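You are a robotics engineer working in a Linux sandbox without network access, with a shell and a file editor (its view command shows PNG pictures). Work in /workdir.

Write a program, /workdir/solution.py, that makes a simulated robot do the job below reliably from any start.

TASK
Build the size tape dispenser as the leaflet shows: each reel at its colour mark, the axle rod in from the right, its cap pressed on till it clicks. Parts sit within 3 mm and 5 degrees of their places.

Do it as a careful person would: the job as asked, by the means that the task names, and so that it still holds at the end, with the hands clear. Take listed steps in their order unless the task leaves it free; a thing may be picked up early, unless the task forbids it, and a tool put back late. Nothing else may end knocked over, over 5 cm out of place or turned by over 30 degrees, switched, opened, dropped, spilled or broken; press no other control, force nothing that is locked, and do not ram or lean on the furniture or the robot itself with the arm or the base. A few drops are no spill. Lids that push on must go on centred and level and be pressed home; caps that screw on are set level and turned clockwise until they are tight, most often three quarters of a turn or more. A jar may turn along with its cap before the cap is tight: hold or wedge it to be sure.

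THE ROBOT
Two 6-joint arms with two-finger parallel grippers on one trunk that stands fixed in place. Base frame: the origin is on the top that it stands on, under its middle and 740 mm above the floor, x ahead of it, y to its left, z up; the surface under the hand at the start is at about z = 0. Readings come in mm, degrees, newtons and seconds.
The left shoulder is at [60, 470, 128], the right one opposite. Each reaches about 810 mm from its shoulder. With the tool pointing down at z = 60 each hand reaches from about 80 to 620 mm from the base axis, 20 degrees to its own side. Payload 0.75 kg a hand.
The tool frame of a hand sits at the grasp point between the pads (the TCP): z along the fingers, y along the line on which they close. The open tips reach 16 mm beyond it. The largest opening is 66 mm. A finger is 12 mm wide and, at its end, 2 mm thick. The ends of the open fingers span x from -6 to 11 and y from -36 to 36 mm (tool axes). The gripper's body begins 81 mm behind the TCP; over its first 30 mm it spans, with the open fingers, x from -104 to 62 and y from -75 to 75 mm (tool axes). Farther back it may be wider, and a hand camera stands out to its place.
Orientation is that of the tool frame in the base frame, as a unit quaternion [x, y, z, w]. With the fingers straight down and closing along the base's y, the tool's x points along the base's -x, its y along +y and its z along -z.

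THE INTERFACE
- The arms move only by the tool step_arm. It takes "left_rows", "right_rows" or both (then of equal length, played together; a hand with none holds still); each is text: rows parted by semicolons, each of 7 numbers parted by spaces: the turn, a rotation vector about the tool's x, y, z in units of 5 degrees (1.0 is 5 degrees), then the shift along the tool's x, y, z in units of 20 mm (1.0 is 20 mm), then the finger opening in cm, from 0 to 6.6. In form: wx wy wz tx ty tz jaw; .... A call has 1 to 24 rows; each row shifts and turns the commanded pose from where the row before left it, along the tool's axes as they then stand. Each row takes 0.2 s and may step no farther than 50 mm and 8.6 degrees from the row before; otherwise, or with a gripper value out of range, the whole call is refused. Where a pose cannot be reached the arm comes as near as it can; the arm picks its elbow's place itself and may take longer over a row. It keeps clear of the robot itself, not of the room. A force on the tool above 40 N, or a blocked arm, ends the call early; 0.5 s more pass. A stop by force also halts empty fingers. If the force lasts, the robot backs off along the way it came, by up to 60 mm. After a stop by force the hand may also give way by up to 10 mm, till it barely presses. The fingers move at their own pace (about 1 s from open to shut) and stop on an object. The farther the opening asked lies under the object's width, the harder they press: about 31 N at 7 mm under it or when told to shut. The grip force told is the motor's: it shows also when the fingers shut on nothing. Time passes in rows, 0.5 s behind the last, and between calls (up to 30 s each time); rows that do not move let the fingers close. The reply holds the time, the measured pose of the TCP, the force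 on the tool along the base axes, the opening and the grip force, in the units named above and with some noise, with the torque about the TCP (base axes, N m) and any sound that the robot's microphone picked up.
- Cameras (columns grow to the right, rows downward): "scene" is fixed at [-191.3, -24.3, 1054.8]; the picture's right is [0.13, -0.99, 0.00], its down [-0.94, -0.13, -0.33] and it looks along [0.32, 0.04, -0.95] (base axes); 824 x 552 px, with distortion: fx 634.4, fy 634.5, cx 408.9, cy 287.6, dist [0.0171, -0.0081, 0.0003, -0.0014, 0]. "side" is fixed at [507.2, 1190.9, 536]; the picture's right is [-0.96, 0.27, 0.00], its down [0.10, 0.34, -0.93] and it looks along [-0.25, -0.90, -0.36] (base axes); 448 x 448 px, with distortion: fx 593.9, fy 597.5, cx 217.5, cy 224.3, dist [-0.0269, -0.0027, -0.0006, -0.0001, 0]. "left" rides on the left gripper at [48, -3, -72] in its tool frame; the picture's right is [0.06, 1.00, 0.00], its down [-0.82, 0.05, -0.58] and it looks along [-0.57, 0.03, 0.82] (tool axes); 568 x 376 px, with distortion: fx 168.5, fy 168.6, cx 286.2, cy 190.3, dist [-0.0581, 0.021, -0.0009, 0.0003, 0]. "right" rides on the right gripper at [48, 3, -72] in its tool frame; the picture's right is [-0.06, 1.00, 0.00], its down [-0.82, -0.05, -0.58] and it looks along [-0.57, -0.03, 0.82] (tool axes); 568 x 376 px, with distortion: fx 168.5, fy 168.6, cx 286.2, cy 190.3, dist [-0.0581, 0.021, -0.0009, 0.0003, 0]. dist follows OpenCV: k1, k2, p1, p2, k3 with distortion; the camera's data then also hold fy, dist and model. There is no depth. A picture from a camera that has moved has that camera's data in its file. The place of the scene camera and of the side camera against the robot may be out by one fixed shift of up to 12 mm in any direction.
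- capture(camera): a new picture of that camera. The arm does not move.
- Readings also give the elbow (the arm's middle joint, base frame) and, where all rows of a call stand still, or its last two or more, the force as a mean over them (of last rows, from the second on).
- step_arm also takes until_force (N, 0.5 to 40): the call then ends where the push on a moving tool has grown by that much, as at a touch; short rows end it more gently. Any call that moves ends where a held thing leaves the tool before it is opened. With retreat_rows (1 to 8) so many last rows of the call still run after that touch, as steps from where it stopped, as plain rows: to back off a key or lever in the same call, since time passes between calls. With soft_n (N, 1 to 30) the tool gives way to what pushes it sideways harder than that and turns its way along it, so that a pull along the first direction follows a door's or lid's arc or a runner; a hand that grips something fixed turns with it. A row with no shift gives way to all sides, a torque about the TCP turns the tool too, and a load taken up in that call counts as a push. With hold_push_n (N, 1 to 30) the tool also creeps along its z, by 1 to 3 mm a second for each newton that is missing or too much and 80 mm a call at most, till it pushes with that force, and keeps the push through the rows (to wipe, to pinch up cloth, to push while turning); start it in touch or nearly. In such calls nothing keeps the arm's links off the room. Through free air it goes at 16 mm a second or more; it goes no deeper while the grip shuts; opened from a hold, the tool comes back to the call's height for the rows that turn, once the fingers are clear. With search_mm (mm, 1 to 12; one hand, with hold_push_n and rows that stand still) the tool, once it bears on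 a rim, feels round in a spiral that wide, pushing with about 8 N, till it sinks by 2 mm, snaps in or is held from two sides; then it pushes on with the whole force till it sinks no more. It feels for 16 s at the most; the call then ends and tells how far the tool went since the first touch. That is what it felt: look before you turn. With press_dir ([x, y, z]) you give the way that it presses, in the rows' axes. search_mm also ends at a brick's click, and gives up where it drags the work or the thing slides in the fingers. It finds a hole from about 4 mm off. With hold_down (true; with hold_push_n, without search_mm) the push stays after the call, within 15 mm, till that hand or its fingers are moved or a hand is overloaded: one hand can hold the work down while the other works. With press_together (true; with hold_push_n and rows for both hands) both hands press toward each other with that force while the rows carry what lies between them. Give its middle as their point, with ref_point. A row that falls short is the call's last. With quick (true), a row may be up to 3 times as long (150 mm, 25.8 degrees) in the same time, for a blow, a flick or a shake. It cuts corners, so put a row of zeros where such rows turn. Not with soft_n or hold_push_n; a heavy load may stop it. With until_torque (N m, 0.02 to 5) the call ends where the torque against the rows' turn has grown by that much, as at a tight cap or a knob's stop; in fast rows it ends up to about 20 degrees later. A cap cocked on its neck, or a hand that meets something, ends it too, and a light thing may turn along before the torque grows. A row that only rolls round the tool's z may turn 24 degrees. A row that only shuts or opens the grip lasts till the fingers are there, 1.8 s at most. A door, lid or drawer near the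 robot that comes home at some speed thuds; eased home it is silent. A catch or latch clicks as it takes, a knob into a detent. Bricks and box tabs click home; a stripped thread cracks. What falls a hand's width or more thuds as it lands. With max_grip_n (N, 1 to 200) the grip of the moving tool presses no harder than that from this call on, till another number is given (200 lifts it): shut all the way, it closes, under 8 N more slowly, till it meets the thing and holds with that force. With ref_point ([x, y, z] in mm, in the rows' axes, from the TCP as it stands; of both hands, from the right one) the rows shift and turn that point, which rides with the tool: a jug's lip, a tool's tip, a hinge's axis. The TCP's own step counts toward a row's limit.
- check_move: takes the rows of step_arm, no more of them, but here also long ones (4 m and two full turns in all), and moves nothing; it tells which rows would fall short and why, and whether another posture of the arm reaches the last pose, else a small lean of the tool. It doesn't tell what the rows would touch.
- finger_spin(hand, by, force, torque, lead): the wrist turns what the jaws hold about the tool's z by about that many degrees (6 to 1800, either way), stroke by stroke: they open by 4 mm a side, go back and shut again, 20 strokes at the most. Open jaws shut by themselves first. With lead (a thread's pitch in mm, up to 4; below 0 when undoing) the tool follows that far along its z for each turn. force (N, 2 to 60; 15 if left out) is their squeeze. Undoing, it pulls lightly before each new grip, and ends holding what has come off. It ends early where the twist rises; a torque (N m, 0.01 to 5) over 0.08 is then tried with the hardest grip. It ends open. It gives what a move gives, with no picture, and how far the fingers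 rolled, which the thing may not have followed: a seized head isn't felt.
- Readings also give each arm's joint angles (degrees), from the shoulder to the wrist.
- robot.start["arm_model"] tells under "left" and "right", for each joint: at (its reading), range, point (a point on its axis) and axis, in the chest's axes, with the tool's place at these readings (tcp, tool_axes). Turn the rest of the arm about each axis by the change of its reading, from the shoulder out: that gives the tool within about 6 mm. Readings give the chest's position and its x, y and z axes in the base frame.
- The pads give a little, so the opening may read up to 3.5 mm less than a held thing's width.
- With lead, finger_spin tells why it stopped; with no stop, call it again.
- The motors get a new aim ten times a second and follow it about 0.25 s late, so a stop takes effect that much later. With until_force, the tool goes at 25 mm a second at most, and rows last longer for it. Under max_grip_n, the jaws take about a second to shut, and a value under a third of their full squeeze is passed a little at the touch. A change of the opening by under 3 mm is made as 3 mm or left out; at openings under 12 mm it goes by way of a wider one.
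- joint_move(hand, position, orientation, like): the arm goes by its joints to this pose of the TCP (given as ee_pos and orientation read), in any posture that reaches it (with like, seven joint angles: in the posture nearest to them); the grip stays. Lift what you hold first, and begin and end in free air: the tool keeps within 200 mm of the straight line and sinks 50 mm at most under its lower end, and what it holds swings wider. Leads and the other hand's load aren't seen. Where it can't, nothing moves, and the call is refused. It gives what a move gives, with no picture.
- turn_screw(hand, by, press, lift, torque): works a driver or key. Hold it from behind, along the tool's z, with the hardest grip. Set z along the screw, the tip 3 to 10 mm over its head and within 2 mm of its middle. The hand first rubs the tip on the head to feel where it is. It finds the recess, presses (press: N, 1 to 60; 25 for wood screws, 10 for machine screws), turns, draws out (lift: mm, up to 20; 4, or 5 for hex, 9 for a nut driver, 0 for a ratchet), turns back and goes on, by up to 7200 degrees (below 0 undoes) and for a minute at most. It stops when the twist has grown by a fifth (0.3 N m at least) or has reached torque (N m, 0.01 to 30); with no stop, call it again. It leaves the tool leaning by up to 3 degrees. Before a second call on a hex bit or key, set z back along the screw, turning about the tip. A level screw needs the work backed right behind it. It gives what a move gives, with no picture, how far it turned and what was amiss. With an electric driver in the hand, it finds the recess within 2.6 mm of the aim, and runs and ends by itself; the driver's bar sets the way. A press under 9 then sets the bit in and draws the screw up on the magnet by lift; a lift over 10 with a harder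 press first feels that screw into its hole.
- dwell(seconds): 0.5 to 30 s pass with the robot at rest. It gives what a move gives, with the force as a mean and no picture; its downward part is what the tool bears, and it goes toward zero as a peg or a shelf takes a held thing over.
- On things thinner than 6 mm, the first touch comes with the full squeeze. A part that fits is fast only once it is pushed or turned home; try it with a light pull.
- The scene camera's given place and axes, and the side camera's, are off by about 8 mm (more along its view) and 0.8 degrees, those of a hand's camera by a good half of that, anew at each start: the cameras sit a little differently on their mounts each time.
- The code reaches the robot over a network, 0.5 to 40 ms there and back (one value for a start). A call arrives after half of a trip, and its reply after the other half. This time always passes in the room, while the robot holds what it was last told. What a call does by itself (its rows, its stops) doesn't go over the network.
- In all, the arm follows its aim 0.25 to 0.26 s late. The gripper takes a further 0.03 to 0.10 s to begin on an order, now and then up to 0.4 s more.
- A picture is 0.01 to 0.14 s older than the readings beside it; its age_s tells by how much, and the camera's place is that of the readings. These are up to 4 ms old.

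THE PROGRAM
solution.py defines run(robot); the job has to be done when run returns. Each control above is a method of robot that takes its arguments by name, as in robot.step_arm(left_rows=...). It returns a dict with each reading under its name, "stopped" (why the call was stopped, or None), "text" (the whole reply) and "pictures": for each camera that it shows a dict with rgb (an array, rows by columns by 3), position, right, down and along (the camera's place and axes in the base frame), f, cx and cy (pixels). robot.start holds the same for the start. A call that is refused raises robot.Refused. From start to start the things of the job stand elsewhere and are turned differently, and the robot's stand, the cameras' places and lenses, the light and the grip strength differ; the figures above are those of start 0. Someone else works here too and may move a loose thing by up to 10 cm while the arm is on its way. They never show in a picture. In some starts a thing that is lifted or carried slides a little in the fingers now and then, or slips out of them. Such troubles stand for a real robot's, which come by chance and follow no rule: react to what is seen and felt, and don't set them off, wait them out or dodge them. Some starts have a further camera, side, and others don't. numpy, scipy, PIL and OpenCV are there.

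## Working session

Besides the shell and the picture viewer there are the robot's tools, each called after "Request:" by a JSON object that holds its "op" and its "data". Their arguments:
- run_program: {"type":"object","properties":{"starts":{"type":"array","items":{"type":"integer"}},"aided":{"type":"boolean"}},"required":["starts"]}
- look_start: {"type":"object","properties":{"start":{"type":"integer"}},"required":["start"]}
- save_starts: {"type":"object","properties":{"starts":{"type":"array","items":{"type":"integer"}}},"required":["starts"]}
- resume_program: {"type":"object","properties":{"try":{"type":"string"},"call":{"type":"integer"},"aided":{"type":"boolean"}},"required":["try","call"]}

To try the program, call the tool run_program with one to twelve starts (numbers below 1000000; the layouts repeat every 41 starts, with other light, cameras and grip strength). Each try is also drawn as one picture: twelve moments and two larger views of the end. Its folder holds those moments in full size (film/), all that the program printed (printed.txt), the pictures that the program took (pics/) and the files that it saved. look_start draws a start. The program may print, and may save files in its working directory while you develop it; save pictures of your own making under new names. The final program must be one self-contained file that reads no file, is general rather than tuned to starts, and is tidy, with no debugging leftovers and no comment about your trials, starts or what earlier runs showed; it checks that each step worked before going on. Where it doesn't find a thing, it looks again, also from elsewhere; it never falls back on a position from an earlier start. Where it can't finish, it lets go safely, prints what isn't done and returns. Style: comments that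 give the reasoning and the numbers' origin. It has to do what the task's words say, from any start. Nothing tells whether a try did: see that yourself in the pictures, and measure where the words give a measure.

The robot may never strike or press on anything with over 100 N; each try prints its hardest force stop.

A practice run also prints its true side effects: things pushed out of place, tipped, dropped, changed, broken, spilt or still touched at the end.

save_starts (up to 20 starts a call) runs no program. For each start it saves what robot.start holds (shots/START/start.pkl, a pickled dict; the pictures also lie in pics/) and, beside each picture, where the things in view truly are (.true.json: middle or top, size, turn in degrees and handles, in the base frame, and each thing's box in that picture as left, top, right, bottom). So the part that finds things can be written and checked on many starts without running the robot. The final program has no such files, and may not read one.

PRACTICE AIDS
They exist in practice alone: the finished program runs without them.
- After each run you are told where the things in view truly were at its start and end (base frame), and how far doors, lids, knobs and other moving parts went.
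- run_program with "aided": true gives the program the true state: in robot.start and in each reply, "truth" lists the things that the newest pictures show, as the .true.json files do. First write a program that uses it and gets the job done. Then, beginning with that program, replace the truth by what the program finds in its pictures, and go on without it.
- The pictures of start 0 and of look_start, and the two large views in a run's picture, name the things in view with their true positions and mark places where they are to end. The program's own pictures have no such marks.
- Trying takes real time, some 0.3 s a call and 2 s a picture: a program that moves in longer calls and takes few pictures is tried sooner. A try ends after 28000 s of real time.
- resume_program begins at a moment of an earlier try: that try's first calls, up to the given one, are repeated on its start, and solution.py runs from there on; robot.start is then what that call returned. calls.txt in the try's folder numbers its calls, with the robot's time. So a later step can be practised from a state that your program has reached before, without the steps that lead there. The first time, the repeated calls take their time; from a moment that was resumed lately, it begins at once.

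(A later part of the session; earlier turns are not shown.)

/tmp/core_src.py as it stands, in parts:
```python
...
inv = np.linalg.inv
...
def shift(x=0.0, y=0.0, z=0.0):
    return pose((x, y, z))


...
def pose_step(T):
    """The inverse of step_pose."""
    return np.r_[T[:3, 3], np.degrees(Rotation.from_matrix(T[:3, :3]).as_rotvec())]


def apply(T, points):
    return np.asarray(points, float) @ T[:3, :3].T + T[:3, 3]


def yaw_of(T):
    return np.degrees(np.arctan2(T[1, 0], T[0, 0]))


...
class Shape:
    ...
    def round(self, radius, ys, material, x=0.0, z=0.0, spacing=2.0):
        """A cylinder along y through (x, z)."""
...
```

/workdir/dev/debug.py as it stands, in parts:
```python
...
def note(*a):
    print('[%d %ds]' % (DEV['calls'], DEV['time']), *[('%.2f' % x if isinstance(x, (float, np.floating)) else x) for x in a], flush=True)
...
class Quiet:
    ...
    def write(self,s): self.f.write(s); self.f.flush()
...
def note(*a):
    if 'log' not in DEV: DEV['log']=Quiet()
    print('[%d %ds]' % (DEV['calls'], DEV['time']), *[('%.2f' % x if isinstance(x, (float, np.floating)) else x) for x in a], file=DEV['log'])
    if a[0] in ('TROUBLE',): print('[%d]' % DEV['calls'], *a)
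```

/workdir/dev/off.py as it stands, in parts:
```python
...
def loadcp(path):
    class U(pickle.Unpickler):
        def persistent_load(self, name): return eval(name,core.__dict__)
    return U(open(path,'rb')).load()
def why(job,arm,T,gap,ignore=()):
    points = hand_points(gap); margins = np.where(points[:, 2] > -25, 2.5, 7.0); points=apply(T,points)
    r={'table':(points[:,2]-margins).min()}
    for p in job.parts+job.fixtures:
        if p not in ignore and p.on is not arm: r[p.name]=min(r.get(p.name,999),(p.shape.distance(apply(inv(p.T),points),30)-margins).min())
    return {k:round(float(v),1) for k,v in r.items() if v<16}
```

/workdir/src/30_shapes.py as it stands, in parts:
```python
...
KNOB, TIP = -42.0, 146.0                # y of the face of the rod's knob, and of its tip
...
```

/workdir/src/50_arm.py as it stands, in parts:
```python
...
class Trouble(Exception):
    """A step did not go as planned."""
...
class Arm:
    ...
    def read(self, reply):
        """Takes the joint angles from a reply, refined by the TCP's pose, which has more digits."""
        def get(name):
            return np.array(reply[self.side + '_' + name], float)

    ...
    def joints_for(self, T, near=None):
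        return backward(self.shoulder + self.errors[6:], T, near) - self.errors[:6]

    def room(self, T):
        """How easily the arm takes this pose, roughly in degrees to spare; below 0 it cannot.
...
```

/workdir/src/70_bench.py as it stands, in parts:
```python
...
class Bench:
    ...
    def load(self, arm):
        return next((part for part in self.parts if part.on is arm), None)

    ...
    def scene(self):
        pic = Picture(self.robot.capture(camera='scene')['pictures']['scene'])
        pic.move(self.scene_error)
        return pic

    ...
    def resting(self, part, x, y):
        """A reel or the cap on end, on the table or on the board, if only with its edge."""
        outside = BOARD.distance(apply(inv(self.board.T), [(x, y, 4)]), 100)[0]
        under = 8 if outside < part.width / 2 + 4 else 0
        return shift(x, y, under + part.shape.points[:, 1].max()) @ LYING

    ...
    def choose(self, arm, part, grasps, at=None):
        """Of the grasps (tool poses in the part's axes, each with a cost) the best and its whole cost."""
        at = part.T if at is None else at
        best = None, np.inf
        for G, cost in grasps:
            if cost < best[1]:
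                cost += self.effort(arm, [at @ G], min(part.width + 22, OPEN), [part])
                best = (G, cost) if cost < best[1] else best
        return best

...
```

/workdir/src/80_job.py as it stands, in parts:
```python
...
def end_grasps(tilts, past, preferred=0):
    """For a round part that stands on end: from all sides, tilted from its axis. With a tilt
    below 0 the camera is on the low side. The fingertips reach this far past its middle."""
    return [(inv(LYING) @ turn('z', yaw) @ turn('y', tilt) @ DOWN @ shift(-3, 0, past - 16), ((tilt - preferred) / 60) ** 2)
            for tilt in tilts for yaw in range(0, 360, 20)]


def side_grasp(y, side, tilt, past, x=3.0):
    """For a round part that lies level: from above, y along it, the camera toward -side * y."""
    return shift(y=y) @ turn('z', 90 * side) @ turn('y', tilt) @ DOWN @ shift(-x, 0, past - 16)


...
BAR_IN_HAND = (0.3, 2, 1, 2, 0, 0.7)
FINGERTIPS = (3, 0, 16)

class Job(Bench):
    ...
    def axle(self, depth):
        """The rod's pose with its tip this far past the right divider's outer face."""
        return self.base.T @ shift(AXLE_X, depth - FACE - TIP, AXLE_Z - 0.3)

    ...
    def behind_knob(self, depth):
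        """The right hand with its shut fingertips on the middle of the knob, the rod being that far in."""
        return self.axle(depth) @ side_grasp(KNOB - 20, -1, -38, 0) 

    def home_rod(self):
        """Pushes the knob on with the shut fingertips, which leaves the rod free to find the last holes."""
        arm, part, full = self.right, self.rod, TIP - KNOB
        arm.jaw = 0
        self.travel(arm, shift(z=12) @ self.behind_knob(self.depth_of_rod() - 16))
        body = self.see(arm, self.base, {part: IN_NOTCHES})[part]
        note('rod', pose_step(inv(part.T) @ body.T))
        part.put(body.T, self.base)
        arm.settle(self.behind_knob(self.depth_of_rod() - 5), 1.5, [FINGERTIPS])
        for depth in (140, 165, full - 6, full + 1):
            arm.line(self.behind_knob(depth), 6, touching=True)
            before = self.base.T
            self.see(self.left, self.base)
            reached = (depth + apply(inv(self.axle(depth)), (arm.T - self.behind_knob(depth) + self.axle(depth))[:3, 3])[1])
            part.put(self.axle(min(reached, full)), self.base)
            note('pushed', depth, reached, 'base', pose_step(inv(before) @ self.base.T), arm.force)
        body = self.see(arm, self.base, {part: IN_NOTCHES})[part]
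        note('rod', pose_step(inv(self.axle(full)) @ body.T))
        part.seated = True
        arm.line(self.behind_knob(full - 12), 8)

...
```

```bash
cd /workdir && cat dev/debug.py dev/run1.py dev/build.sh dev/resume.sh dev/tv.py dev/off.py dev/core.py; ls runs runs/020_start8 runs/020_start8/film; tail -30 runs/020_start8/log.txt
```

```text
# ---- development only ----
import pickle, time, os
from PIL import Image
np.set_printoptions(precision=2, suppress=True, linewidth=220)
DEV = dict(n=0, calls=0, time=0, truth=None)
def note(*a):
    print('[%d %ds]' % (DEV['calls'], DEV['time']), *[('%.2f' % x if isinstance(x, (float, np.floating)) else x) for x in a], flush=True)
def trace(tag, pics, bodies, ground='table'):
    pics = pics if isinstance(pics, list) else [pics]
    DEV['n'] += 1
    os.makedirs('tr', exist_ok=True)
    names = {id(v): k for k, v in globals().items() if isinstance(v, Shape)}
    names.update({id(v): 'REELS["%s"]' % k for k, v in REELS.items()})
    def on(b): return None if b.on is None else ('p', pics.index(b.on)) if b.on in pics else ('b', bodies.index(b.on)) if b.on in bodies else None
    pickle.dump(dict(tag=tag, ground=ground, pics=[{k: v for k, v in p.__dict__.items() if k not in ('features', '_tints', 'blind', 'rgb')} | dict(blind=np.packbits(p.blind), png=cv2.imencode('.png', p.rgb)[1]) for p in pics],
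                     bodies=[dict(shape=names.get(id(b.shape)) or b.shape.__dict__, T=b.T, sigma=b.sigma, used=b.used, on=on(b), seen=b.seen, match=b.match) for b in bodies], truth=DEV['truth']), open('tr/%03d.pkl' % DEV['n'], 'wb'))
    note('  #%d' % DEV['n'], tag, ' '.join('%s%d/%d' % (names.get(id(b.shape), '?').replace('REELS["', '')[:3], b.seen, 100*b.match) for b in bodies if b.used and b.seen))
class Spy:
    def __init__(self, robot): self._r = robot; self.start = robot.start; self.Refused = robot.Refused
    def __getattr__(self, name):
        f = getattr(self._r, name)
        def call(**k):
            r = f(**k); DEV['calls'] += 1
            DEV['time'] = r.get('time', DEV['time'])
            if r.get('truth'): DEV['truth'] = r['truth']
            extra = {a: b for a, b in r.items() if not a.startswith(('left_', 'right_', 'chest', 'left joints', 'right joints')) and a not in ('text', 'time', 'truth', 'pictures') and b}
            if extra: note('   reply', name, extra)
            return r
        return call
def checkpoint(job, tag):
    r = job.robot
    job.robot = None
    for a in job.arms: a.robot = None; a.reply = {k: v for k, v in a.reply.items() if k not in ('pictures', 'truth')}
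    names = {id(v): k for k, v in globals().items() if isinstance(v, Shape)}
    names.update({id(v): 'REELS["%s"]' % k for k, v in REELS.items()})
    import io
    class P(pickle.Pickler):
        def persistent_id(self, o):
            if isinstance(o, Shape) and id(o) in names: return names[id(o)]
            if isinstance(o, type) and o.__name__ in ('Job', 'Arm', 'Part', 'Shape'): return o.__name__
    f = io.BytesIO(); P(f, 2).dump(job)
    open('cp_%04d_%s.pkl' % (DEV['calls'], tag), 'wb').write(f.getvalue())
    job.robot = r
    for a in job.arms: a.robot = r
    note('checkpoint', tag)
def restore(robot, data):
    import io, base64
    class U(pickle.Unpickler):
        def persistent_load(self, name): return eval(name)
    job = U(io.BytesIO(base64.b64decode(data))).load()
    job.robot = robot
    for a in job.arms:
        a.robot = robot
        if not hasattr(a, 'bent'): a.bent = np.zeros(6)
    if 'patch' in globals(): patch(job)
    return job
import sys
class Quiet:
    """Notes go to a file, so the tool's reply stays short."""
    def __init__(self): self.f=open('log.txt','w')
    def write(self,s): self.f.write(s); self.f.flush()
    def flush(self): pass
def note(*a):
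    if 'log' not in DEV: DEV['log']=Quiet()
    print('[%d %ds]' % (DEV['calls'], DEV['time']), *[('%.2f' % x if isinstance(x, (float, np.floating)) else x) for x in a], file=DEV['log'])
    if a[0] in ('TROUBLE',): print('[%d]' % DEV['calls'], *a)
def patch(job):
    if hasattr(job,'leaflet'):
        del job.leaflet
        job.fixtures[-1]=Part('leaflet',LEAFLET,level_pose(446,70,4)@turn('y',27))
        job.rod.local=job.rod.local@shift(y=42)
        for p in [*job.reels.values(),job.cap]:
            if p.on is None: p.put(job.resting(p,*p.T[:2,3]))
def run(robot):
    robot=Spy(robot)
    if 'STATE' in globals(): job=restore(robot,STATE)
    else:
        job=Job(robot);job.survey();checkpoint(job,'survey')
    try:
        for part,y in zip(job.dividers,SLOTS[::-1]):
            if not part.seated: job.seat_divider(part,y);checkpoint(job,'div')
        for c in COLOURS:
            if not job.reels[c].seated: job.seat_reel(c);checkpoint(job,c)
        if job.rod.on is job.board: job.start_rod();checkpoint(job,'rod1')
        if not job.rod.seated: job.home_rod();checkpoint(job,'rod2')
        if not job.cap.seated: job.press_cap();checkpoint(job,'cap')
        for part,x in zip(job.rollers,NOTCHES):
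            if not part.seated: job.seat_roller(part,x);checkpoint(job,'roller')
        for a in job.arms: job.park(a)
    except Trouble as e: note('TROUBLE',e)
#!/bin/bash
# build.sh extra.py : sources + debugging + extra
cd /workdir; cat src/[1-9]*.py dev/debug.py ${1:+dev/$1} > solution.py; python -m py_compile solution.py && echo built
#!/bin/bash
# resume.sh extra.py checkpoint.pkl
cd /workdir; dev/build.sh $1; echo "STATE = '$(base64 -w0 $2)'" >> solution.py; echo "DEV['calls'] = $((10#$(basename $2 | cut -d_ -f2)))" >> solution.py
"""tv.py run n [n...] : overlay of traces"""
from core import *
import core
from common import mont,save,glob,pickle
def loadtr(run,n):
    d=pickle.load(open(glob.glob('/workdir/runs/%s*/tr/%03d.pkl'%(run,n))[0],'rb'))
    pics=[]
    for p in d['pics']:
        q=Picture.__new__(Picture);q.__dict__.update(p)
        q.rgb=cv2.imdecode(p['png'],1);q.blind=np.unpackbits(p['blind'])[:q.height*q.width].reshape(q.height,q.width)>0
        q.features=cv2.GaussianBlur(q.rgb.astype(np.float32)@OPPONENT.T,(0,0),0.6);q._tints=None;pics.append(q)
    bodies=[]
    for b in d['bodies']:
        if isinstance(b['shape'],str): s=eval(b['shape'],core.__dict__)
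        else: s=Shape();s.__dict__.update(b['shape'])
        B=Body(s,b['T'],b['sigma'],None,b['used']);B.name=b['shape'] if isinstance(b['shape'],str) else '?';B.seen,B.match=b['seen'],b['match'];bodies.append(B)
    for b,B in zip(d['bodies'],bodies):
        if b['on']: B.on=(pics if b['on'][0]=='p' else bodies)[b['on'][1]]
    return pics,bodies,d
if __name__=='__main__':
    args=sys.argv[1:];raw='-r' in args;full='-f' in args;args=[a for a in args if a[0]!='-']
    ims=[];lab=[]
    for a in args:
        if not a.isdigit() or a is args[0]: run=a;continue
        pics,bodies,d=loadtr(run,int(a))
        for p in pics:
            im=overlay(p,bodies,3,(0,0,p.width,p.height) if full else None)
            if raw: im=(255*(p.rgb/255.)**(1/1.3)).astype(np.uint8)
            f=min(900/im.shape[1],640/im.shape[0]);ims.append(cv2.resize(im,None,fx=f,fy=f,interpolation=cv2.INTER_AREA if f<1 else cv2.INTER_CUBIC));lab.append(a+' '+d['tag'])
    mont(ims,2 if len(ims)>1 else 1,'a.png',lab=lab)
"""offline helpers: load a checkpoint"""
from core import *
import core,pickle,io,time
np.set_printoptions(precision=2, suppress=True, linewidth=220)
def note(*a): print(*a)
core.note=note; core.trace=lambda *a,**k:None
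def loadcp(path):
    class U(pickle.Unpickler):
        def persistent_load(self, name): return eval(name,core.__dict__)
    return U(open(path,'rb')).load()
def why(job,arm,T,gap,ignore=()):
    points = hand_points(gap); margins = np.where(points[:, 2] > -25, 2.5, 7.0); points=apply(T,points)
    r={'table':(points[:,2]-margins).min()}
    for p in job.parts+job.fixtures:
        if p not in ignore and p.on is not arm: r[p.name]=min(r.get(p.name,999),(p.shape.distance(apply(inv(p.T),points),30)-margins).min())
    return {k:round(float(v),1) for k,v in r.items() if v<16}
import glob,types,sys
src=''.join(open(f).read() for f in sorted(glob.glob('/workdir/src/[1-9]*.py')))
open('/tmp/core_src.py','w').write(src)
exec(compile(src,'/tmp/core_src.py','exec'),globals())
def overlay(pic,bodies,sc=3,box=None,ground='table',gain=1.3):
    owner,points,across,step=visible_edges(pic,bodies,ground)
    uv=pic.project(points);off,w=nearest_edges(pic,uv,across,step,1.5)
    if box is None:
        lo=np.maximum(uv.min(0)-15,0).astype(int);hi=np.minimum(uv.max(0)+15,[pic.width,pic.height]).astype(int)
    else: lo=np.array(box[:2]);hi=np.array(box[2:])
    im=cv2.resize(pic.rgb[lo[1]:hi[1],lo[0]:hi[0]],None,fx=sc,fy=sc,interpolation=cv2.INTER_CUBIC)
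    im=np.ascontiguousarray((255*(im/255.)**(1/gain)).astype(np.uint8))
    for p,o,k in zip((uv-lo+.5)*sc-.5,off,w):
        c=(0,255,0) if k>.3 and abs(o)<.9 else (255,0,255)
        cv2.circle(im,(int(p[0]*16),int(p[1]*16)),16,c,-1,cv2.LINE_AA,4)
    return im
runs:
003_start5
004_start5
005_start3
006_start38
006_start8
007_start3
007_start8
008_start28
008_start38
008_start6
009_start3
010_start3
011_start3
012_start3
012_start8
013_start3
013_start8
014_start3
014_start8
015_start3
016_start3
017_start3
018_start8
019_start8
020_start8

runs/020_start8:
calls.txt
cp_0385_green.pkl
cp_0435_blue.pkl
cp_0478_rod1.pkl
film
film.png
log.txt
pics
printed.txt
solution.py
tr

runs/020_start8/film:
00_433s.png
01_456s.png
02_456s.png
03_482s.png
04_508s.png
05_534s.png
06_534s.png
07_565s.png
08_595s.png
09_627s.png
10_627s.png
11_653s.png
[422 553s]   #12 base+blue reel BAS167/73 DIV149/67 DIV13/84 DIV16/75 DIV125/96 DIV118/100 red31/12 blu217/94
[422 553s] hold [ 0.13  0.46 -0.25 -0.   -0.    0.04] at [-0.66  1.08 69.02 -0.15  0.27  0.07]
[426 561s]   #13 base+blue reel BAS133/71 DIV182/67 DIV18/100 DIV122/89 DIV136/94 DIV132/98 red28/39 yel21/100 gre77/24 blu166/89
[426 561s] hold [ 0.07  0.15 -0.07  0.21  0.   -0.11] at [ 1.37  0.4  24.56  0.09 -0.05 -0.18]
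[430 567s] lowered [ 0.49  0.72  0.24  0.17 -0.09 -0.07] [0.7 0.7 6.9]
[435 571s]   #14 base+blue reel BAS171/69 DIV171/74 DIV96/88 DIV152/89 DIV138/94 DIV129/100 red21/0 yel14/92 gre110/79 blu147/94
[435 571s] seated [ 0.25  0.16  0.72  0.07 -0.    0.04] [0.31 1.1  1.15 1.4  0.   0.55]
[435 571s] checkpoint blue
[441 586s]   #15 base BAS219/75 DIV52/86 DIV182/84 red149/91
[445 592s]   #16 board+rod BOA209/88 ROD212/58 ROL95/77 ROL89/58
[452 598s] took rod 7.30
[459 608s]   #17 base BAS219/81 DIV49/85 DIV170/85 red149/90
[461 611s]   #18 rod ROD188/66
[461 611s] hold [ 0.31  0.11 -0.62  0.33 -0.    0.08] [0.11 0.11 0.43 0.27 0.   0.12]
[466 614s]   #19 base BAS219/80 DIV47/85 DIV166/86 red143/89
[466 614s] pushed 10 [ 0.54  8.74 -0.18  0.22 -0.04  0.1 ] base [ 0.12 -0.13  0.   -0.01 -0.01  0.02] [-4.9 -6.9 -0.9]
[469 619s]   #20 base BAS219/81 DIV42/78 DIV170/87 red141/90
[469 619s] pushed 56 [ 0.37 54.39 -0.93  0.21 -0.23 -0.09] base [-0.06 -0.02  0.01 -0.01 -0.02  0.02] [-4.7 -8.7 -1.3]
[472 624s]   #21 base BAS217/82 DIV39/82 DIV171/85 red140/90
[472 624s] pushed 98 [ 1.15 96.56 -0.4  -0.21 -0.18 -0.11] base [ 0.03  0.   -0.07 -0.01 -0.    0.03] [-5.  -9.2 -2.1]
[475 628s]   #22 base BAS217/82 DIV39/84 DIV169/84 red142/90
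[475 628s] pushed 120 [  1.51 118.66  -1.39  -0.05  -0.33  -0.16] base [-0.08  0.25 -0.04  0.02  0.05 -0.04] [-5.  -9.6 -0.3]
[478 632s] checkpoint rod1
[484 644s]   #23 base+rod ROD109/66
[484 644s] rod [ 0.01 -1.05 -0.11  0.03  0.    0.  ]
[489 648s]   #24 base BAS219/71 DIV54/1 DIV179/82 red171/8
[489 648s] pushed 140 127.60 base [-0.49  5.16  1.83 -0.69 -0.06 -0.06] [ -6.3 -19.4   1.1]
[492 652s]   #25 base BAS213/68 DIV70/8 DIV175/74 red175/10
[492 652s] spot base [(0.16, array([288.01,  56.18]), -1)]
[492 652s] TROUBLE the base is not where it was
```

View /workdir/start0/pics/000_scene.png

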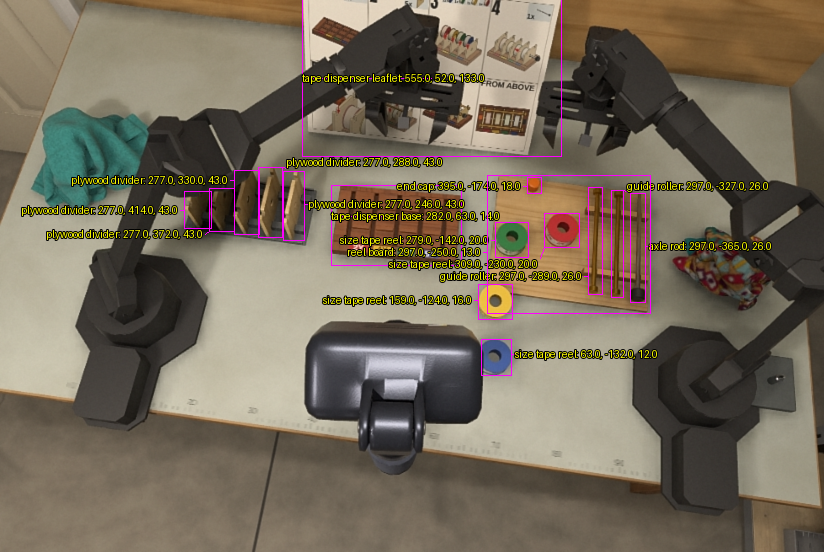

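```bash
cd /workdir/dev && python tv.py 020_start8 22 23 24 25 -f && tail -14 ../runs/020_start8/calls.txt | cut -c1-400
```

```text
479 633.4 s step_arm
480 638.8 s step_arm
481 642.1 s step_arm
482 643.0 s step_arm
483 644.0 s dwell
484 644.0 s capture
485 644.9 s step_arm
486 645.6 s step_arm
487 647.2 s step_arm
488 648.2 s dwell
489 648.2 s capture
490 651.8 s step_arm
491 652.8 s dwell
492 652.8 s capture
```

View /workdir/v/a.png

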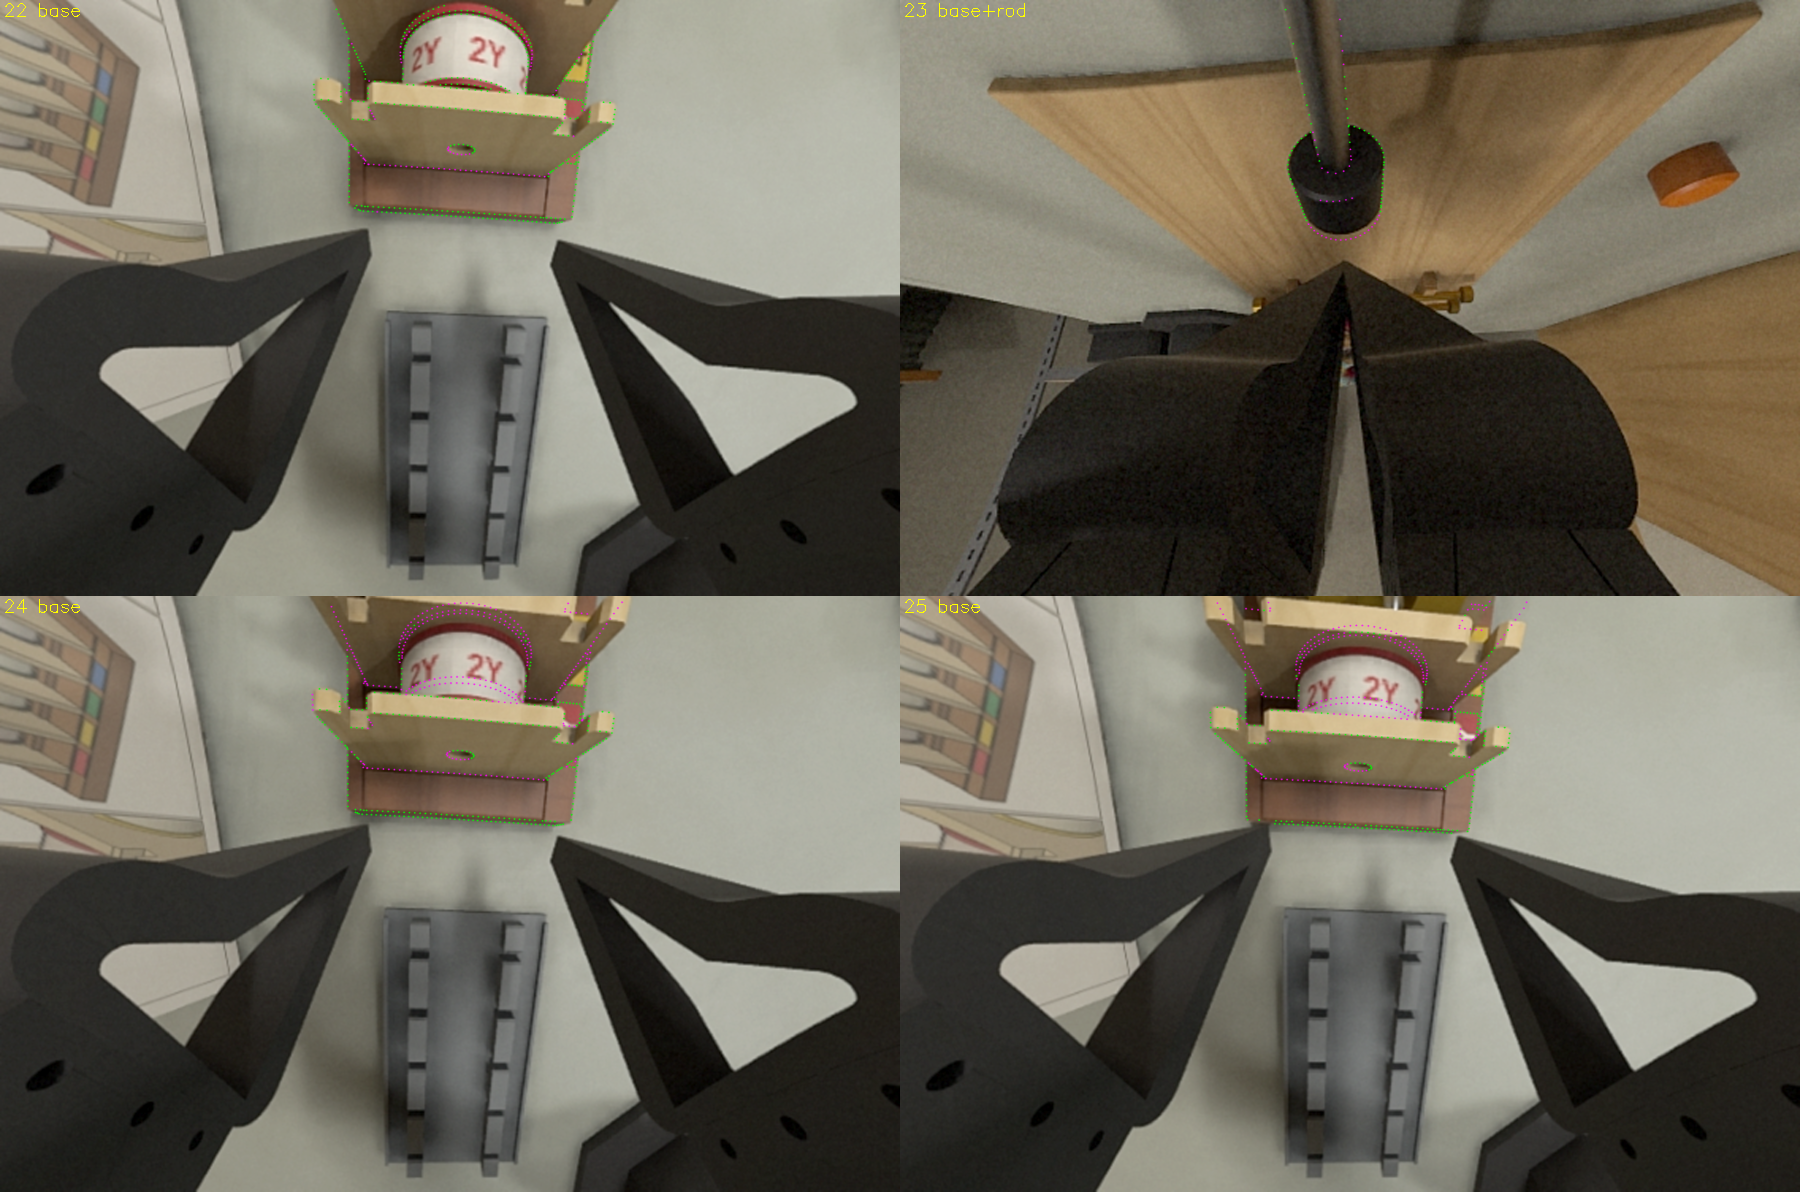

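```bash
cd /workdir && sed -i 's/side_grasp(KNOB - 20, -1, -38, 0) $/side_grasp(KNOB - 20, 1, -38, 0)/' src/80_job.py && cd dev && cat > t3.py <<'E'
from off import *
job=loadcp('/workdir/runs/020_start8/cp_0478_rod1.pkl')
a=job.right
for side,tilt in ((-1,-38),(1,-38),(1,-25),(1,-50)):
  for d in (110,140,188):
    T=job.axle(d)@side_grasp(KNOB-20,side,tilt,0)
    print(side,tilt,d,round(a.room(T)),a.joints_for(T),why(job,a,T,0,[job.rod]), apply(inv(job.axle(d))@T,[(3,0,16),(-3,0,16),(9,0,16),(12,0,0),(-7.5,0,0)]).round(1).tolist())
E
python t3.py
```

```text
-1 -38 110 15 [ 62.59  38.75  70.64 -13.28 104.32 154.25] {'divider': -8.4, 'blue reel': 4.9} [[0.0, -62.0, -0.0], [0.0, -66.7, 3.7], [0.0, -57.3, -3.7], [-0.0, -45.1, 7.1], [0.0, -60.4, 19.1]]
-1 -38 140 10 [ 63.99  44.81  59.41 -12.93 109.65 154.06] {'divider': -0.7, 'green reel': 15.5, 'blue reel': -0.9} [[0.0, -62.0, -0.0], [0.0, -66.7, 3.7], [0.0, -57.3, -3.7], [-0.0, -45.1, 7.1], [0.0, -60.4, 19.1]]
-1 -38 188 -3 [ 65.95  59.64  30.93 -13.72 123.3  151.79] {'divider': -4.9, 'yellow reel': 10.5, 'green reel': -1.3, 'blue reel': -3.4} [[-0.0, -62.0, 0.0], [-0.0, -66.7, 3.7], [-0.0, -57.3, -3.7], [-0.0, -45.1, 7.1], [-0.0, -60.4, 19.1]]
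1 -38 110 21 [ 40.49   3.93 127.44  57.91  33.23 -91.22] {} [[0.0, -62.0, -0.0], [0.0, -57.3, 3.7], [0.0, -66.7, -3.7], [-0.0, -78.9, 7.1], [0.0, -63.6, 19.1]]
1 -38 140 20 [ 44.41   7.15 122.98  56.28  31.58 -86.2 ] {} [[0.0, -62.0, 0.0], [0.0, -57.3, 3.7], [0.0, -66.7, -3.7], [-0.0, -78.9, 7.1], [0.0, -63.6, 19.1]]
1 -38 188 18 [ 49.71  12.64 114.89  52.13  30.01 -77.41] {'divider': 12.8} [[0.0, -62.0, -0.0], [0.0, -57.3, 3.7], [0.0, -66.7, -3.7], [-0.0, -78.9, 7.1], [0.0, -63.6, 19.1]]
1 -25 110 27 [ 45.86   5.52 119.26  29.81  38.79 -61.44] {} [[-0.0, -62.0, 0.0], [-0.0, -56.6, 2.5], [-0.0, -67.4, -2.5], [-0.0, -76.9, 10.7], [-0.0, -59.2, 18.9]]
1 -25 140 27 [ 49.12   9.15 114.21  27.97  38.91 -56.66] {} [[-0.0, -62.0, 0.0], [-0.0, -56.6, 2.5], [-0.0, -67.4, -2.5], [-0.0, -76.9, 10.7], [-0.0, -59.2, 18.9]]
1 -25 188 28 [ 53.55  15.28 105.13  24.9   40.14 -49.55] {'divider': 12.0} [[-0.0, -62.0, -0.0], [-0.0, -56.6, 2.5], [-0.0, -67.4, -2.5], [-0.0, -76.9, 10.7], [-0.0, -59.2, 18.9]]
1 -50 110 25 [  35.55    5.46  133.62   85.93   37.22 -121.82] {} [[0.0, -62.0, 0.0], [0.0, -58.1, 4.6], [0.0, -65.9, -4.6], [-0.0, -80.0, 3.4], [0.0, -67.5, 18.3]]
1 -50 140 22 [  40.06    8.19  129.61   87.13   34.4  -119.09] {} [[0.0, -62.0, 0.0], [0.0, -58.1, 4.6], [0.0, -65.9, -4.6], [-0.0, -80.0, 3.4], [0.0, -67.5, 18.3]]
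1 -50 188 19 [  46.18   12.96  122.22   86.93   30.51 -113.53] {'divider': 13.6} [[-0.0, -62.0, -0.0], [-0.0, -58.1, 4.6], [-0.0, -65.9, -4.6], [-0.0, -80.0, 3.4], [-0.0, -67.5, 18.3]]
```

```bash
cd /workdir && python - <<'E'
import re
s=open('src/80_job.py').read()
s=s.replace("side_grasp(KNOB - 20, 1, -38, 0)","side_grasp(KNOB - 17.9, 1, -38, 0, FINGERTIPS[0])")
s=s.replace("FINGERTIPS = (3, 0, 16)","FINGERTIPS = (-3, 0, 16)     # the corner that leads when the shut fingers push")
s=s.replace("""            reached = (depth + apply(inv(self.axle(depth)), (arm.T - self.behind_knob(depth) + self.axle(depth))[:3, 3])[1])
""","""            reached = apply(inv(self.axle(0)) @ arm.T, FINGERTIPS)[1] - KNOB + 17.9
""")
s=s.replace("""            note('pushed', depth, reached, 'base', pose_step(inv(before) @ self.base.T), arm.force)
        body""","""            note('pushed', depth, reached, 'base', pose_step(inv(before) @ self.base.T), arm.force)
            if reached < min(depth, full) - 6:
                raise Trouble('the rod is blocked %d mm in' % reached)
        body""")
open('src/80_job.py','w').write(s)
E
dev/resume.sh run1.py runs/020_start8/cp_0478_rod1.pkl
```

```text
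built
```

Request:
{"op": "resume_program", "data": {"try": "020_start8", "call": 478, "aided": true}}

```text
start 8: the program ran to its end; ended at 675 s after 30 calls; force stops 0; side effects: none; picture: runs/021_start8/film.png
truly, at the start (base frame, mm): tape dispenser base middle [287.0, 50.0, 14.0], turned -90.0 degrees; plywood divider middle [277.0, 414.0, 43.0], turned -90.0 degrees; plywood divider middle [277.0, 372.0, 43.0], turned -90.0 degrees; plywood divider middle [277.0, 330.0, 43.0], turned -90.0 degrees; plywood divider middle [277.0, 288.0, 43.0], turned -90.0 degrees; plywood divider middle [277.0, 246.0, 43.0], turned -90.0 degrees; size tape reel middle [309.0, -230.0, 20.0], turned -90.0 degrees; size tape reel middle [217.0, -123.0, 20.0], turned 15.0 degrees; size tape reel middle [339.0, -113.0, 20.0], turned -89.0 degrees; size tape reel middle [225.0, -230.0, 20.0], turned 30.0 degrees; axle rod middle [297.0, -365.0, 26.0], turned -90.0 degrees; guide roller middle [297.0, -289.0, 26.0], turned -90.0 degrees; guide roller middle [297.0, -327.0, 26.0], turned -90.0 degrees; end cap middle [463.0, -168.0, 10.0], turned 150.0 degrees; tape dispenser leaflet middle [542.0, 80.0, 133.0], turned -86.0 degrees; reel board middle [297.0, -250.0, 13.0], turned -90.0 degrees
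truly, at the end (base frame, mm): tape dispenser base middle [287.0, 50.0, 14.0], turned -90.0 degrees; plywood divider middle [291.0, 134.0, 48.0], turned -90.0 degrees; plywood divider middle [291.0, 93.0, 48.0], turned -90.0 degrees; plywood divider middle [291.0, 50.0, 48.0], turned -90.0 degrees; plywood divider middle [291.0, 8.0, 48.0], turned -90.0 degrees; plywood divider middle [292.0, -33.0, 48.0], turned -90.0 degrees; size tape reel middle [291.0, 114.0, 50.0], turned -1.0 degrees; size tape reel middle [291.0, 70.0, 49.0], turned 0.0 degrees; size tape reel middle [292.0, 34.0, 50.0], turned 180.0 degrees; size tape reel middle [291.0, -12.0, 49.0], turned -180.0 degrees; axle rod middle [291.0, 48.0, 49.0], turned 0.0 degrees; guide roller middle [297.0, -289.0, 26.0], turned -90.0 degrees; guide roller middle [297.0, -327.0, 26.0], turned -90.0 degrees; end cap middle [463.0, -168.0, 10.0], turned 150.0 degrees; reel board middle [297.0, -250.0, 13.0], turned -90.0 degrees; teal t-shirt middle [330.0, 634.0, 32.0], its own corners (two of the hem, then the upper outer ends) [[251.0, 630.0, 1.0], [323.0, 638.0, 1.0], [379.0, 536.0, 1.0], [275.0, 711.0, 1.0]], the middle of its top edge [414.0, 612.0, 5.0], 20% lying open
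[508] TROUBLE there is no room to grasp the cap
```

```bash
cd /workdir && cat runs/021_start8/log.txt; ls runs/021_start8; cd dev; cat > t3.py <<'E'
from off import *
import glob
job=loadcp(glob.glob('/workdir/runs/021_start8/cp_*rod2.pkl')[0])
print(job.cap.T, job.fixtures[-1].T)
part=job.cap
for arm in job.arms:
  n=0
  for tilt in (0,-15,15,-30,30,-46,46):
    for G,c in end_grasps([tilt],10-6.5):
        T=part.T@G
        w=why(job,arm,T,44,[part]); r=arm.room(T)
        if r>-8 and min(w.values(),default=20)>-12: print(arm.side,tilt,round(yaw_of(T)),round(r),w)
E
python t3.py
```

```text
[483 637s]   #1 base+rod BAS115/78 DIV3/100 DIV3/100 ROD17/64
[483 637s] rod [ 0.05 -2.09 -0.06  0.01  0.    0.01]
[488 642s]   #2 base BAS209/80 DIV43/46 DIV170/87 red137/91
[488 642s] pushed 140 139.74 base [ 1.77 -1.33 -0.49 -0.4  -0.03 -1.01] [-4.9 -6.1  0.7]
[491 646s]   #3 base BAS213/79 DIV44/29 DIV173/89 red138/90
[491 646s] pushed 165 164.46 base [-0.03 -0.14 -0.04 -0.01 -0.02 -0.07] [-4.6 -6.8  0.5]
[494 649s]   #4 base BAS212/80 DIV40/32 DIV170/91 red136/90
[494 649s] pushed 182.00 180.69 base [ 0.06 -0.03  0.05 -0.01 -0.01 -0.03] [-5.1 -6.9  0.5]
[497 653s]   #5 base BAS208/79 DIV40/30 DIV173/91 red134/91 ROD15/26
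[497 653s] pushed 189.00 188.10 base [ 0.03  0.   -0.1   0.04 -0.01  0.07] [-4.4 -7.6  0.7]
[499 655s]   #6 base+rod BAS187/85 DIV35/54 ROD5/100
[499 655s] rod [ 0.03  0.63  0.02 -0.01 -0.    0.01]
[500 657s] checkpoint rod2
[508 674s] spot cap [(0.37, array([ 462. , -172.5]), 0)]
[508 674s]   #7 cap+board BOA308/89 CAP53/100 ROL79/45 ROL101/64
[508 674s] sight cap [ 461.7  -173.48    6.51] [0.04 0.05 1.  ] [0.32 1.68 0.31 1.43 0.   1.94]
[508 674s] TROUBLE there is no room to grasp the cap
calls.txt
cp_0500_rod2.pkl
film
film.png
log.txt
pics
printed.txt
solution.py
tr
[[   1.     0.     0.   460. ]
 [   0.     0.    -1.  -172.5]
 [   0.     1.     0.    10. ]
 [   0.     0.     0.     1. ]] [[  0.89  -0.07   0.45 446.  ]
 [  0.06   1.     0.03  70.  ]
 [ -0.45   0.     0.89   0.  ]
 [  0.     0.     0.     1.  ]]
right 0 180 29 {'table': 4.0, 'leaflet': -9.6}
right 0 -100 29 {'table': 4.0, 'leaflet': -6.6}
right 0 0 26 {'table': 4.0, 'leaflet': -7.6}
right 0 40 -8 {'table': 4.0, 'leaflet': -10.3}
right 0 60 12 {'table': 4.0, 'leaflet': -8.2}
right 0 80 29 {'table': 4.0, 'leaflet': 4.3}
right -15 180 36 {'table': 2.6, 'leaflet': -4.7}
right -15 -120 34 {'table': 2.6, 'leaflet': -6.5}
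right -15 -100 35 {'table': 2.6, 'leaflet': 9.6}
right -15 -80 32 {'table': 2.6, 'leaflet': 0.6}
right -15 160 33 {'table': 2.6, 'leaflet': -9.0}
right 15 -20 34 {'table': 2.6, 'leaflet': -8.1}
right 15 0 36 {'table': 2.6, 'leaflet': -4.7}
right 15 20 12 {'table': 2.6, 'leaflet': -2.5}
right 15 40 -6 {'table': 2.6, 'leaflet': 3.4}
right 15 60 21 {'table': 2.6, 'leaflet': 10.8}
right 15 80 36 {'table': 2.6, 'leaflet': 14.6}
right 15 100 33 {'table': 2.6, 'leaflet': 7.3}
right -30 180 24 {'table': 1.5, 'leaflet': -4.7}
right -30 -160 12 {'table': 1.5, 'leaflet': -2.6}
right -30 -140 8 {'table': 1.5, 'board': 15.9, 'leaflet': 3.9}
right -30 -120 15 {'table': 1.5, 'board': 14.1, 'leaflet': 11.3}
right -30 -100 28 {'table': 1.5, 'board': 14.9}
right -30 -80 33 {'table': 1.5, 'leaflet': 13.0}
right -30 -60 27 {'table': 1.5, 'leaflet': -3.0}
right -30 140 29 {'table': 1.5, 'board': 16.0, 'leaflet': -10.8}
right -30 160 35 {'table': 1.5, 'leaflet': -6.1}
right 30 -40 29 {'table': 1.5, 'base': 16.0, 'board': 13.7, 'divider': 4.7, 'leaflet': -10.2}
right 30 -20 35 {'table': 1.5, 'leaflet': -5.9}
right 30 0 23 {'table': 1.5, 'leaflet': -4.8}
right 30 20 11 {'table': 1.5, 'leaflet': -2.6}
right 30 40 -1 {'table': 1.5, 'board': 8.6, 'roller': 11.8, 'leaflet': 3.9}
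right 30 60 15 {'table': 1.5, 'board': 12.9, 'roller': 0.9, 'leaflet': 11.3}
right 30 80 28 {'table': 1.5, 'board': 14.4, 'roller': 13.2}
right 30 100 33 {'table': 1.5, 'leaflet': 13.0}
right 30 120 27 {'table': 1.5, 'leaflet': 2.4}
right -46 180 22 {'table': 0.8, 'board': 9.4, 'leaflet': -3.1}
right -46 -160 4 {'table': 0.8, 'board': 9.5, 'leaflet': -2.3}
right -46 -140 -6 {'table': 0.8, 'board': 9.4, 'leaflet': 4.9}
right -46 -120 10 {'table': 0.8, 'board': 8.5, 'roller': 10.9, 'leaflet': 12.2}
right -46 -100 28 {'table': 0.8, 'board': 10.8}
right -46 -80 31 {'table': 0.8, 'leaflet': 13.2}
right -46 -60 22 {'table': 0.8, 'leaflet': 5.9}
right -46 -40 12 {'table': 0.8, 'leaflet': -9.0}
right -46 140 25 {'table': 0.8, 'board': 9.4, 'leaflet': -10.5}
right -46 160 33 {'table': 0.8, 'board': 9.4, 'leaflet': -6.0}
right 46 -40 25 {'table': -5.5, 'base': -6.4, 'board': 4.3, 'divider': -5.4, 'blue reel': 14.5, 'rod': 10.0, 'leaflet': -11.2}
right 46 -20 33 {'table': -5.5, 'board': -8.4, 'leaflet': -6.3}
right 46 0 22 {'table': -5.5, 'board': -8.4, 'leaflet': -2.8}
right 46 20 5 {'table': -5.5, 'board': -8.3, 'leaflet': -2.3}
right 46 40 -5 {'table': -5.5, 'board': -8.2, 'roller': -2.4, 'leaflet': 4.9}
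right 46 60 10 {'table': -5.5, 'board': -9.0, 'roller': -7.8, 'leaflet': 12.2}
right 46 80 28 {'table': -5.5, 'board': -8.0, 'roller': 1.2}
right 46 100 30 {'table': -5.5, 'board': 14.9, 'leaflet': 13.2}
right 46 120 22 {'table': -5.5, 'leaflet': 5.9}
right 46 140 12 {'table': -5.5, 'leaflet': -5.6}
```

View /workdir/runs/021_start8/film.png

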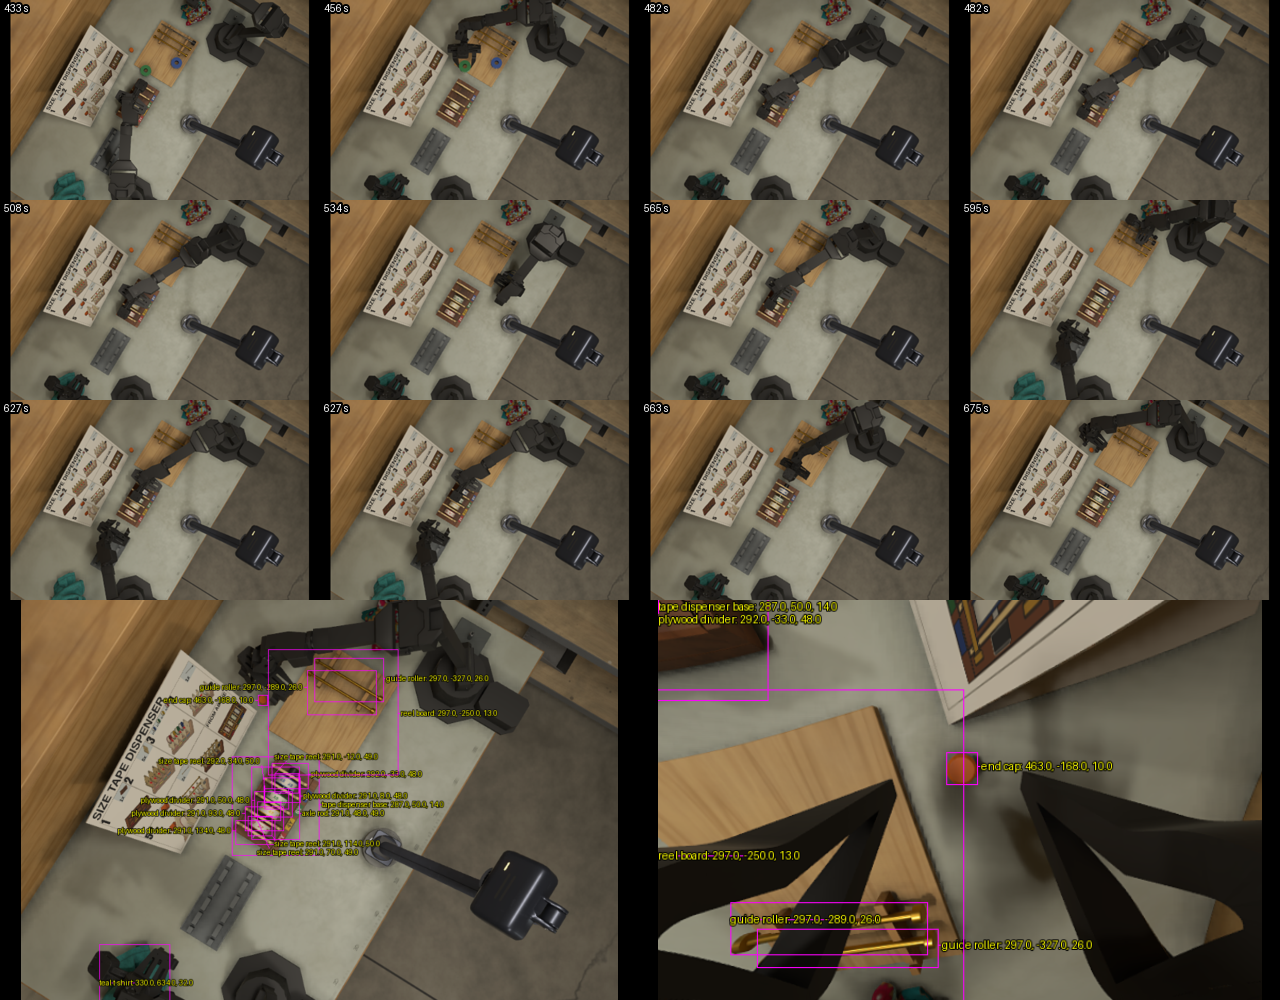

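```bash
cd /workdir && python - <<'E'
s=open('src/70_bench.py').read()
s=s.replace("""        at = part.T if at is None else at
        best = None, np.inf
""","""        if at is None:
            # Where the arm reads high, the part and the table under it both seem to lie low.
            at = shift(z=max(self.resting(part, *part.T[:2, 3])[2, 3] - part.T[2, 3], 0)) @ part.T
        best = None, np.inf
""")
open('src/70_bench.py','w').write(s)
E
dev/resume.sh run1.py runs/021_start8/cp_0500_rod2.pkl; python - <<'E'
import json,glob
d=json.load(open(glob.glob('/workdir/shots/8/pics/*scene.true.json')[0]))
for t in (d if isinstance(d,list) else d.get('things',d)):
    print(t)
E
```

```text
built
{'name': 'tape dispenser base', 'centre': [287.0, 50.0, 14.0], 'size': [220.0, 128.0, 27.0], 'yaw': -90.0, 'tilt': 0, 'foot_top_z': [0.0, 27.0], 'box': [300, 216, 411, 352]}
{'name': 'plywood divider', 'centre': [277.0, 414.0, 43.0], 'size': [6.0, 100.0, 75.0], 'yaw': -90.0, 'tilt': 0, 'foot_top_z': [5.0, 80.0], 'box': [219, 439, 264, 473]}
{'name': 'plywood divider', 'centre': [277.0, 372.0, 43.0], 'size': [6.0, 100.0, 75.0], 'yaw': -90.0, 'tilt': 0, 'foot_top_z': [5.0, 80.0], 'box': [232, 420, 278, 444]}
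{'name': 'plywood divider', 'centre': [277.0, 330.0, 43.0], 'size': [6.0, 100.0, 75.0], 'yaw': -90.0, 'tilt': 0, 'foot_top_z': [5.0, 80.0], 'box': [245, 400, 276, 422]}
{'name': 'plywood divider', 'centre': [277.0, 288.0, 43.0], 'size': [6.0, 100.0, 75.0], 'yaw': -90.0, 'tilt': 0, 'foot_top_z': [5.0, 80.0], 'box': [257, 381, 310, 408]}
{'name': 'plywood divider', 'centre': [277.0, 246.0, 43.0], 'size': [6.0, 100.0, 75.0], 'yaw': -90.0, 'tilt': 0, 'foot_top_z': [5.0, 80.0], 'box': [270, 364, 325, 395]}
{'name': 'size tape reel', 'centre': [309.0, -230.0, 20.0], 'size': [56.0, 56.0, 24.0], 'yaw': -90.0, 'tilt': 0, 'foot_top_z': [8.0, 32.0], 'box': [405, 136, 435, 167]}
{'name': 'size tape reel', 'centre': [217.0, -123.0, 20.0], 'size': [56.0, 56.0, 24.0], 'yaw': 15.0, 'tilt': 0, 'foot_top_z': [8.0, 32.0], 'box': [417, 209, 448, 241]}
{'name': 'size tape reel', 'centre': [339.0, -113.0, 20.0], 'size': [56.0, 56.0, 24.0], 'yaw': -89.0, 'tilt': 0, 'foot_top_z': [8.0, 32.0], 'box': [358, 179, 389, 211]}
{'name': 'size tape reel', 'centre': [225.0, -230.0, 20.0], 'size': [56.0, 56.0, 24.0], 'yaw': 30.0, 'tilt': 0, 'foot_top_z': [8.0, 32.0], 'box': [442, 158, 474, 190]}
{'name': 'axle rod', 'centre': [297.0, -365.0, 26.0], 'size': [24.0, 24.0, 206.0], 'yaw': -90.0, 'tilt': 90, 'foot_top_z': [12.0, 40.0], 'box': [488, 109, 512, 126]}
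{'name': 'guide roller', 'centre': [297.0, -289.0, 26.0], 'size': [16.0, 16.0, 200.0], 'yaw': -90.0, 'tilt': 90, 'foot_top_z': [17.0, 35.0], 'box': [435, 125, 490, 158]}
{'name': 'guide roller', 'centre': [297.0, -327.0, 26.0], 'size': [16.0, 16.0, 200.0], 'yaw': -90.0, 'tilt': 90, 'foot_top_z': [17.0, 35.0], 'box': [444, 104, 500, 140]}
{'name': 'end cap', 'centre': [463.0, -168.0, 10.0], 'size': [22.0, 22.0, 20.0], 'yaw': 150.0, 'tilt': 0, 'foot_top_z': [0.0, 20.0], 'box': [327, 131, 340, 145]}
{'name': 'tape dispenser leaflet', 'centre': [542.0, 80.0, 133.0], 'size': [420.0, 193.0, 265.0], 'yaw': -86.0, 'tilt': 0, 'foot_top_z': [0.0, 265.0], 'box': [88, 68, 326, 350]}
{'name': 'reel board', 'centre': [297.0, -250.0, 13.0], 'size': [280.0, 230.0, 26.0], 'yaw': -90.0, 'tilt': 0, 'foot_top_z': [0.0, 26.0], 'box': [341, 55, 520, 241]}
```

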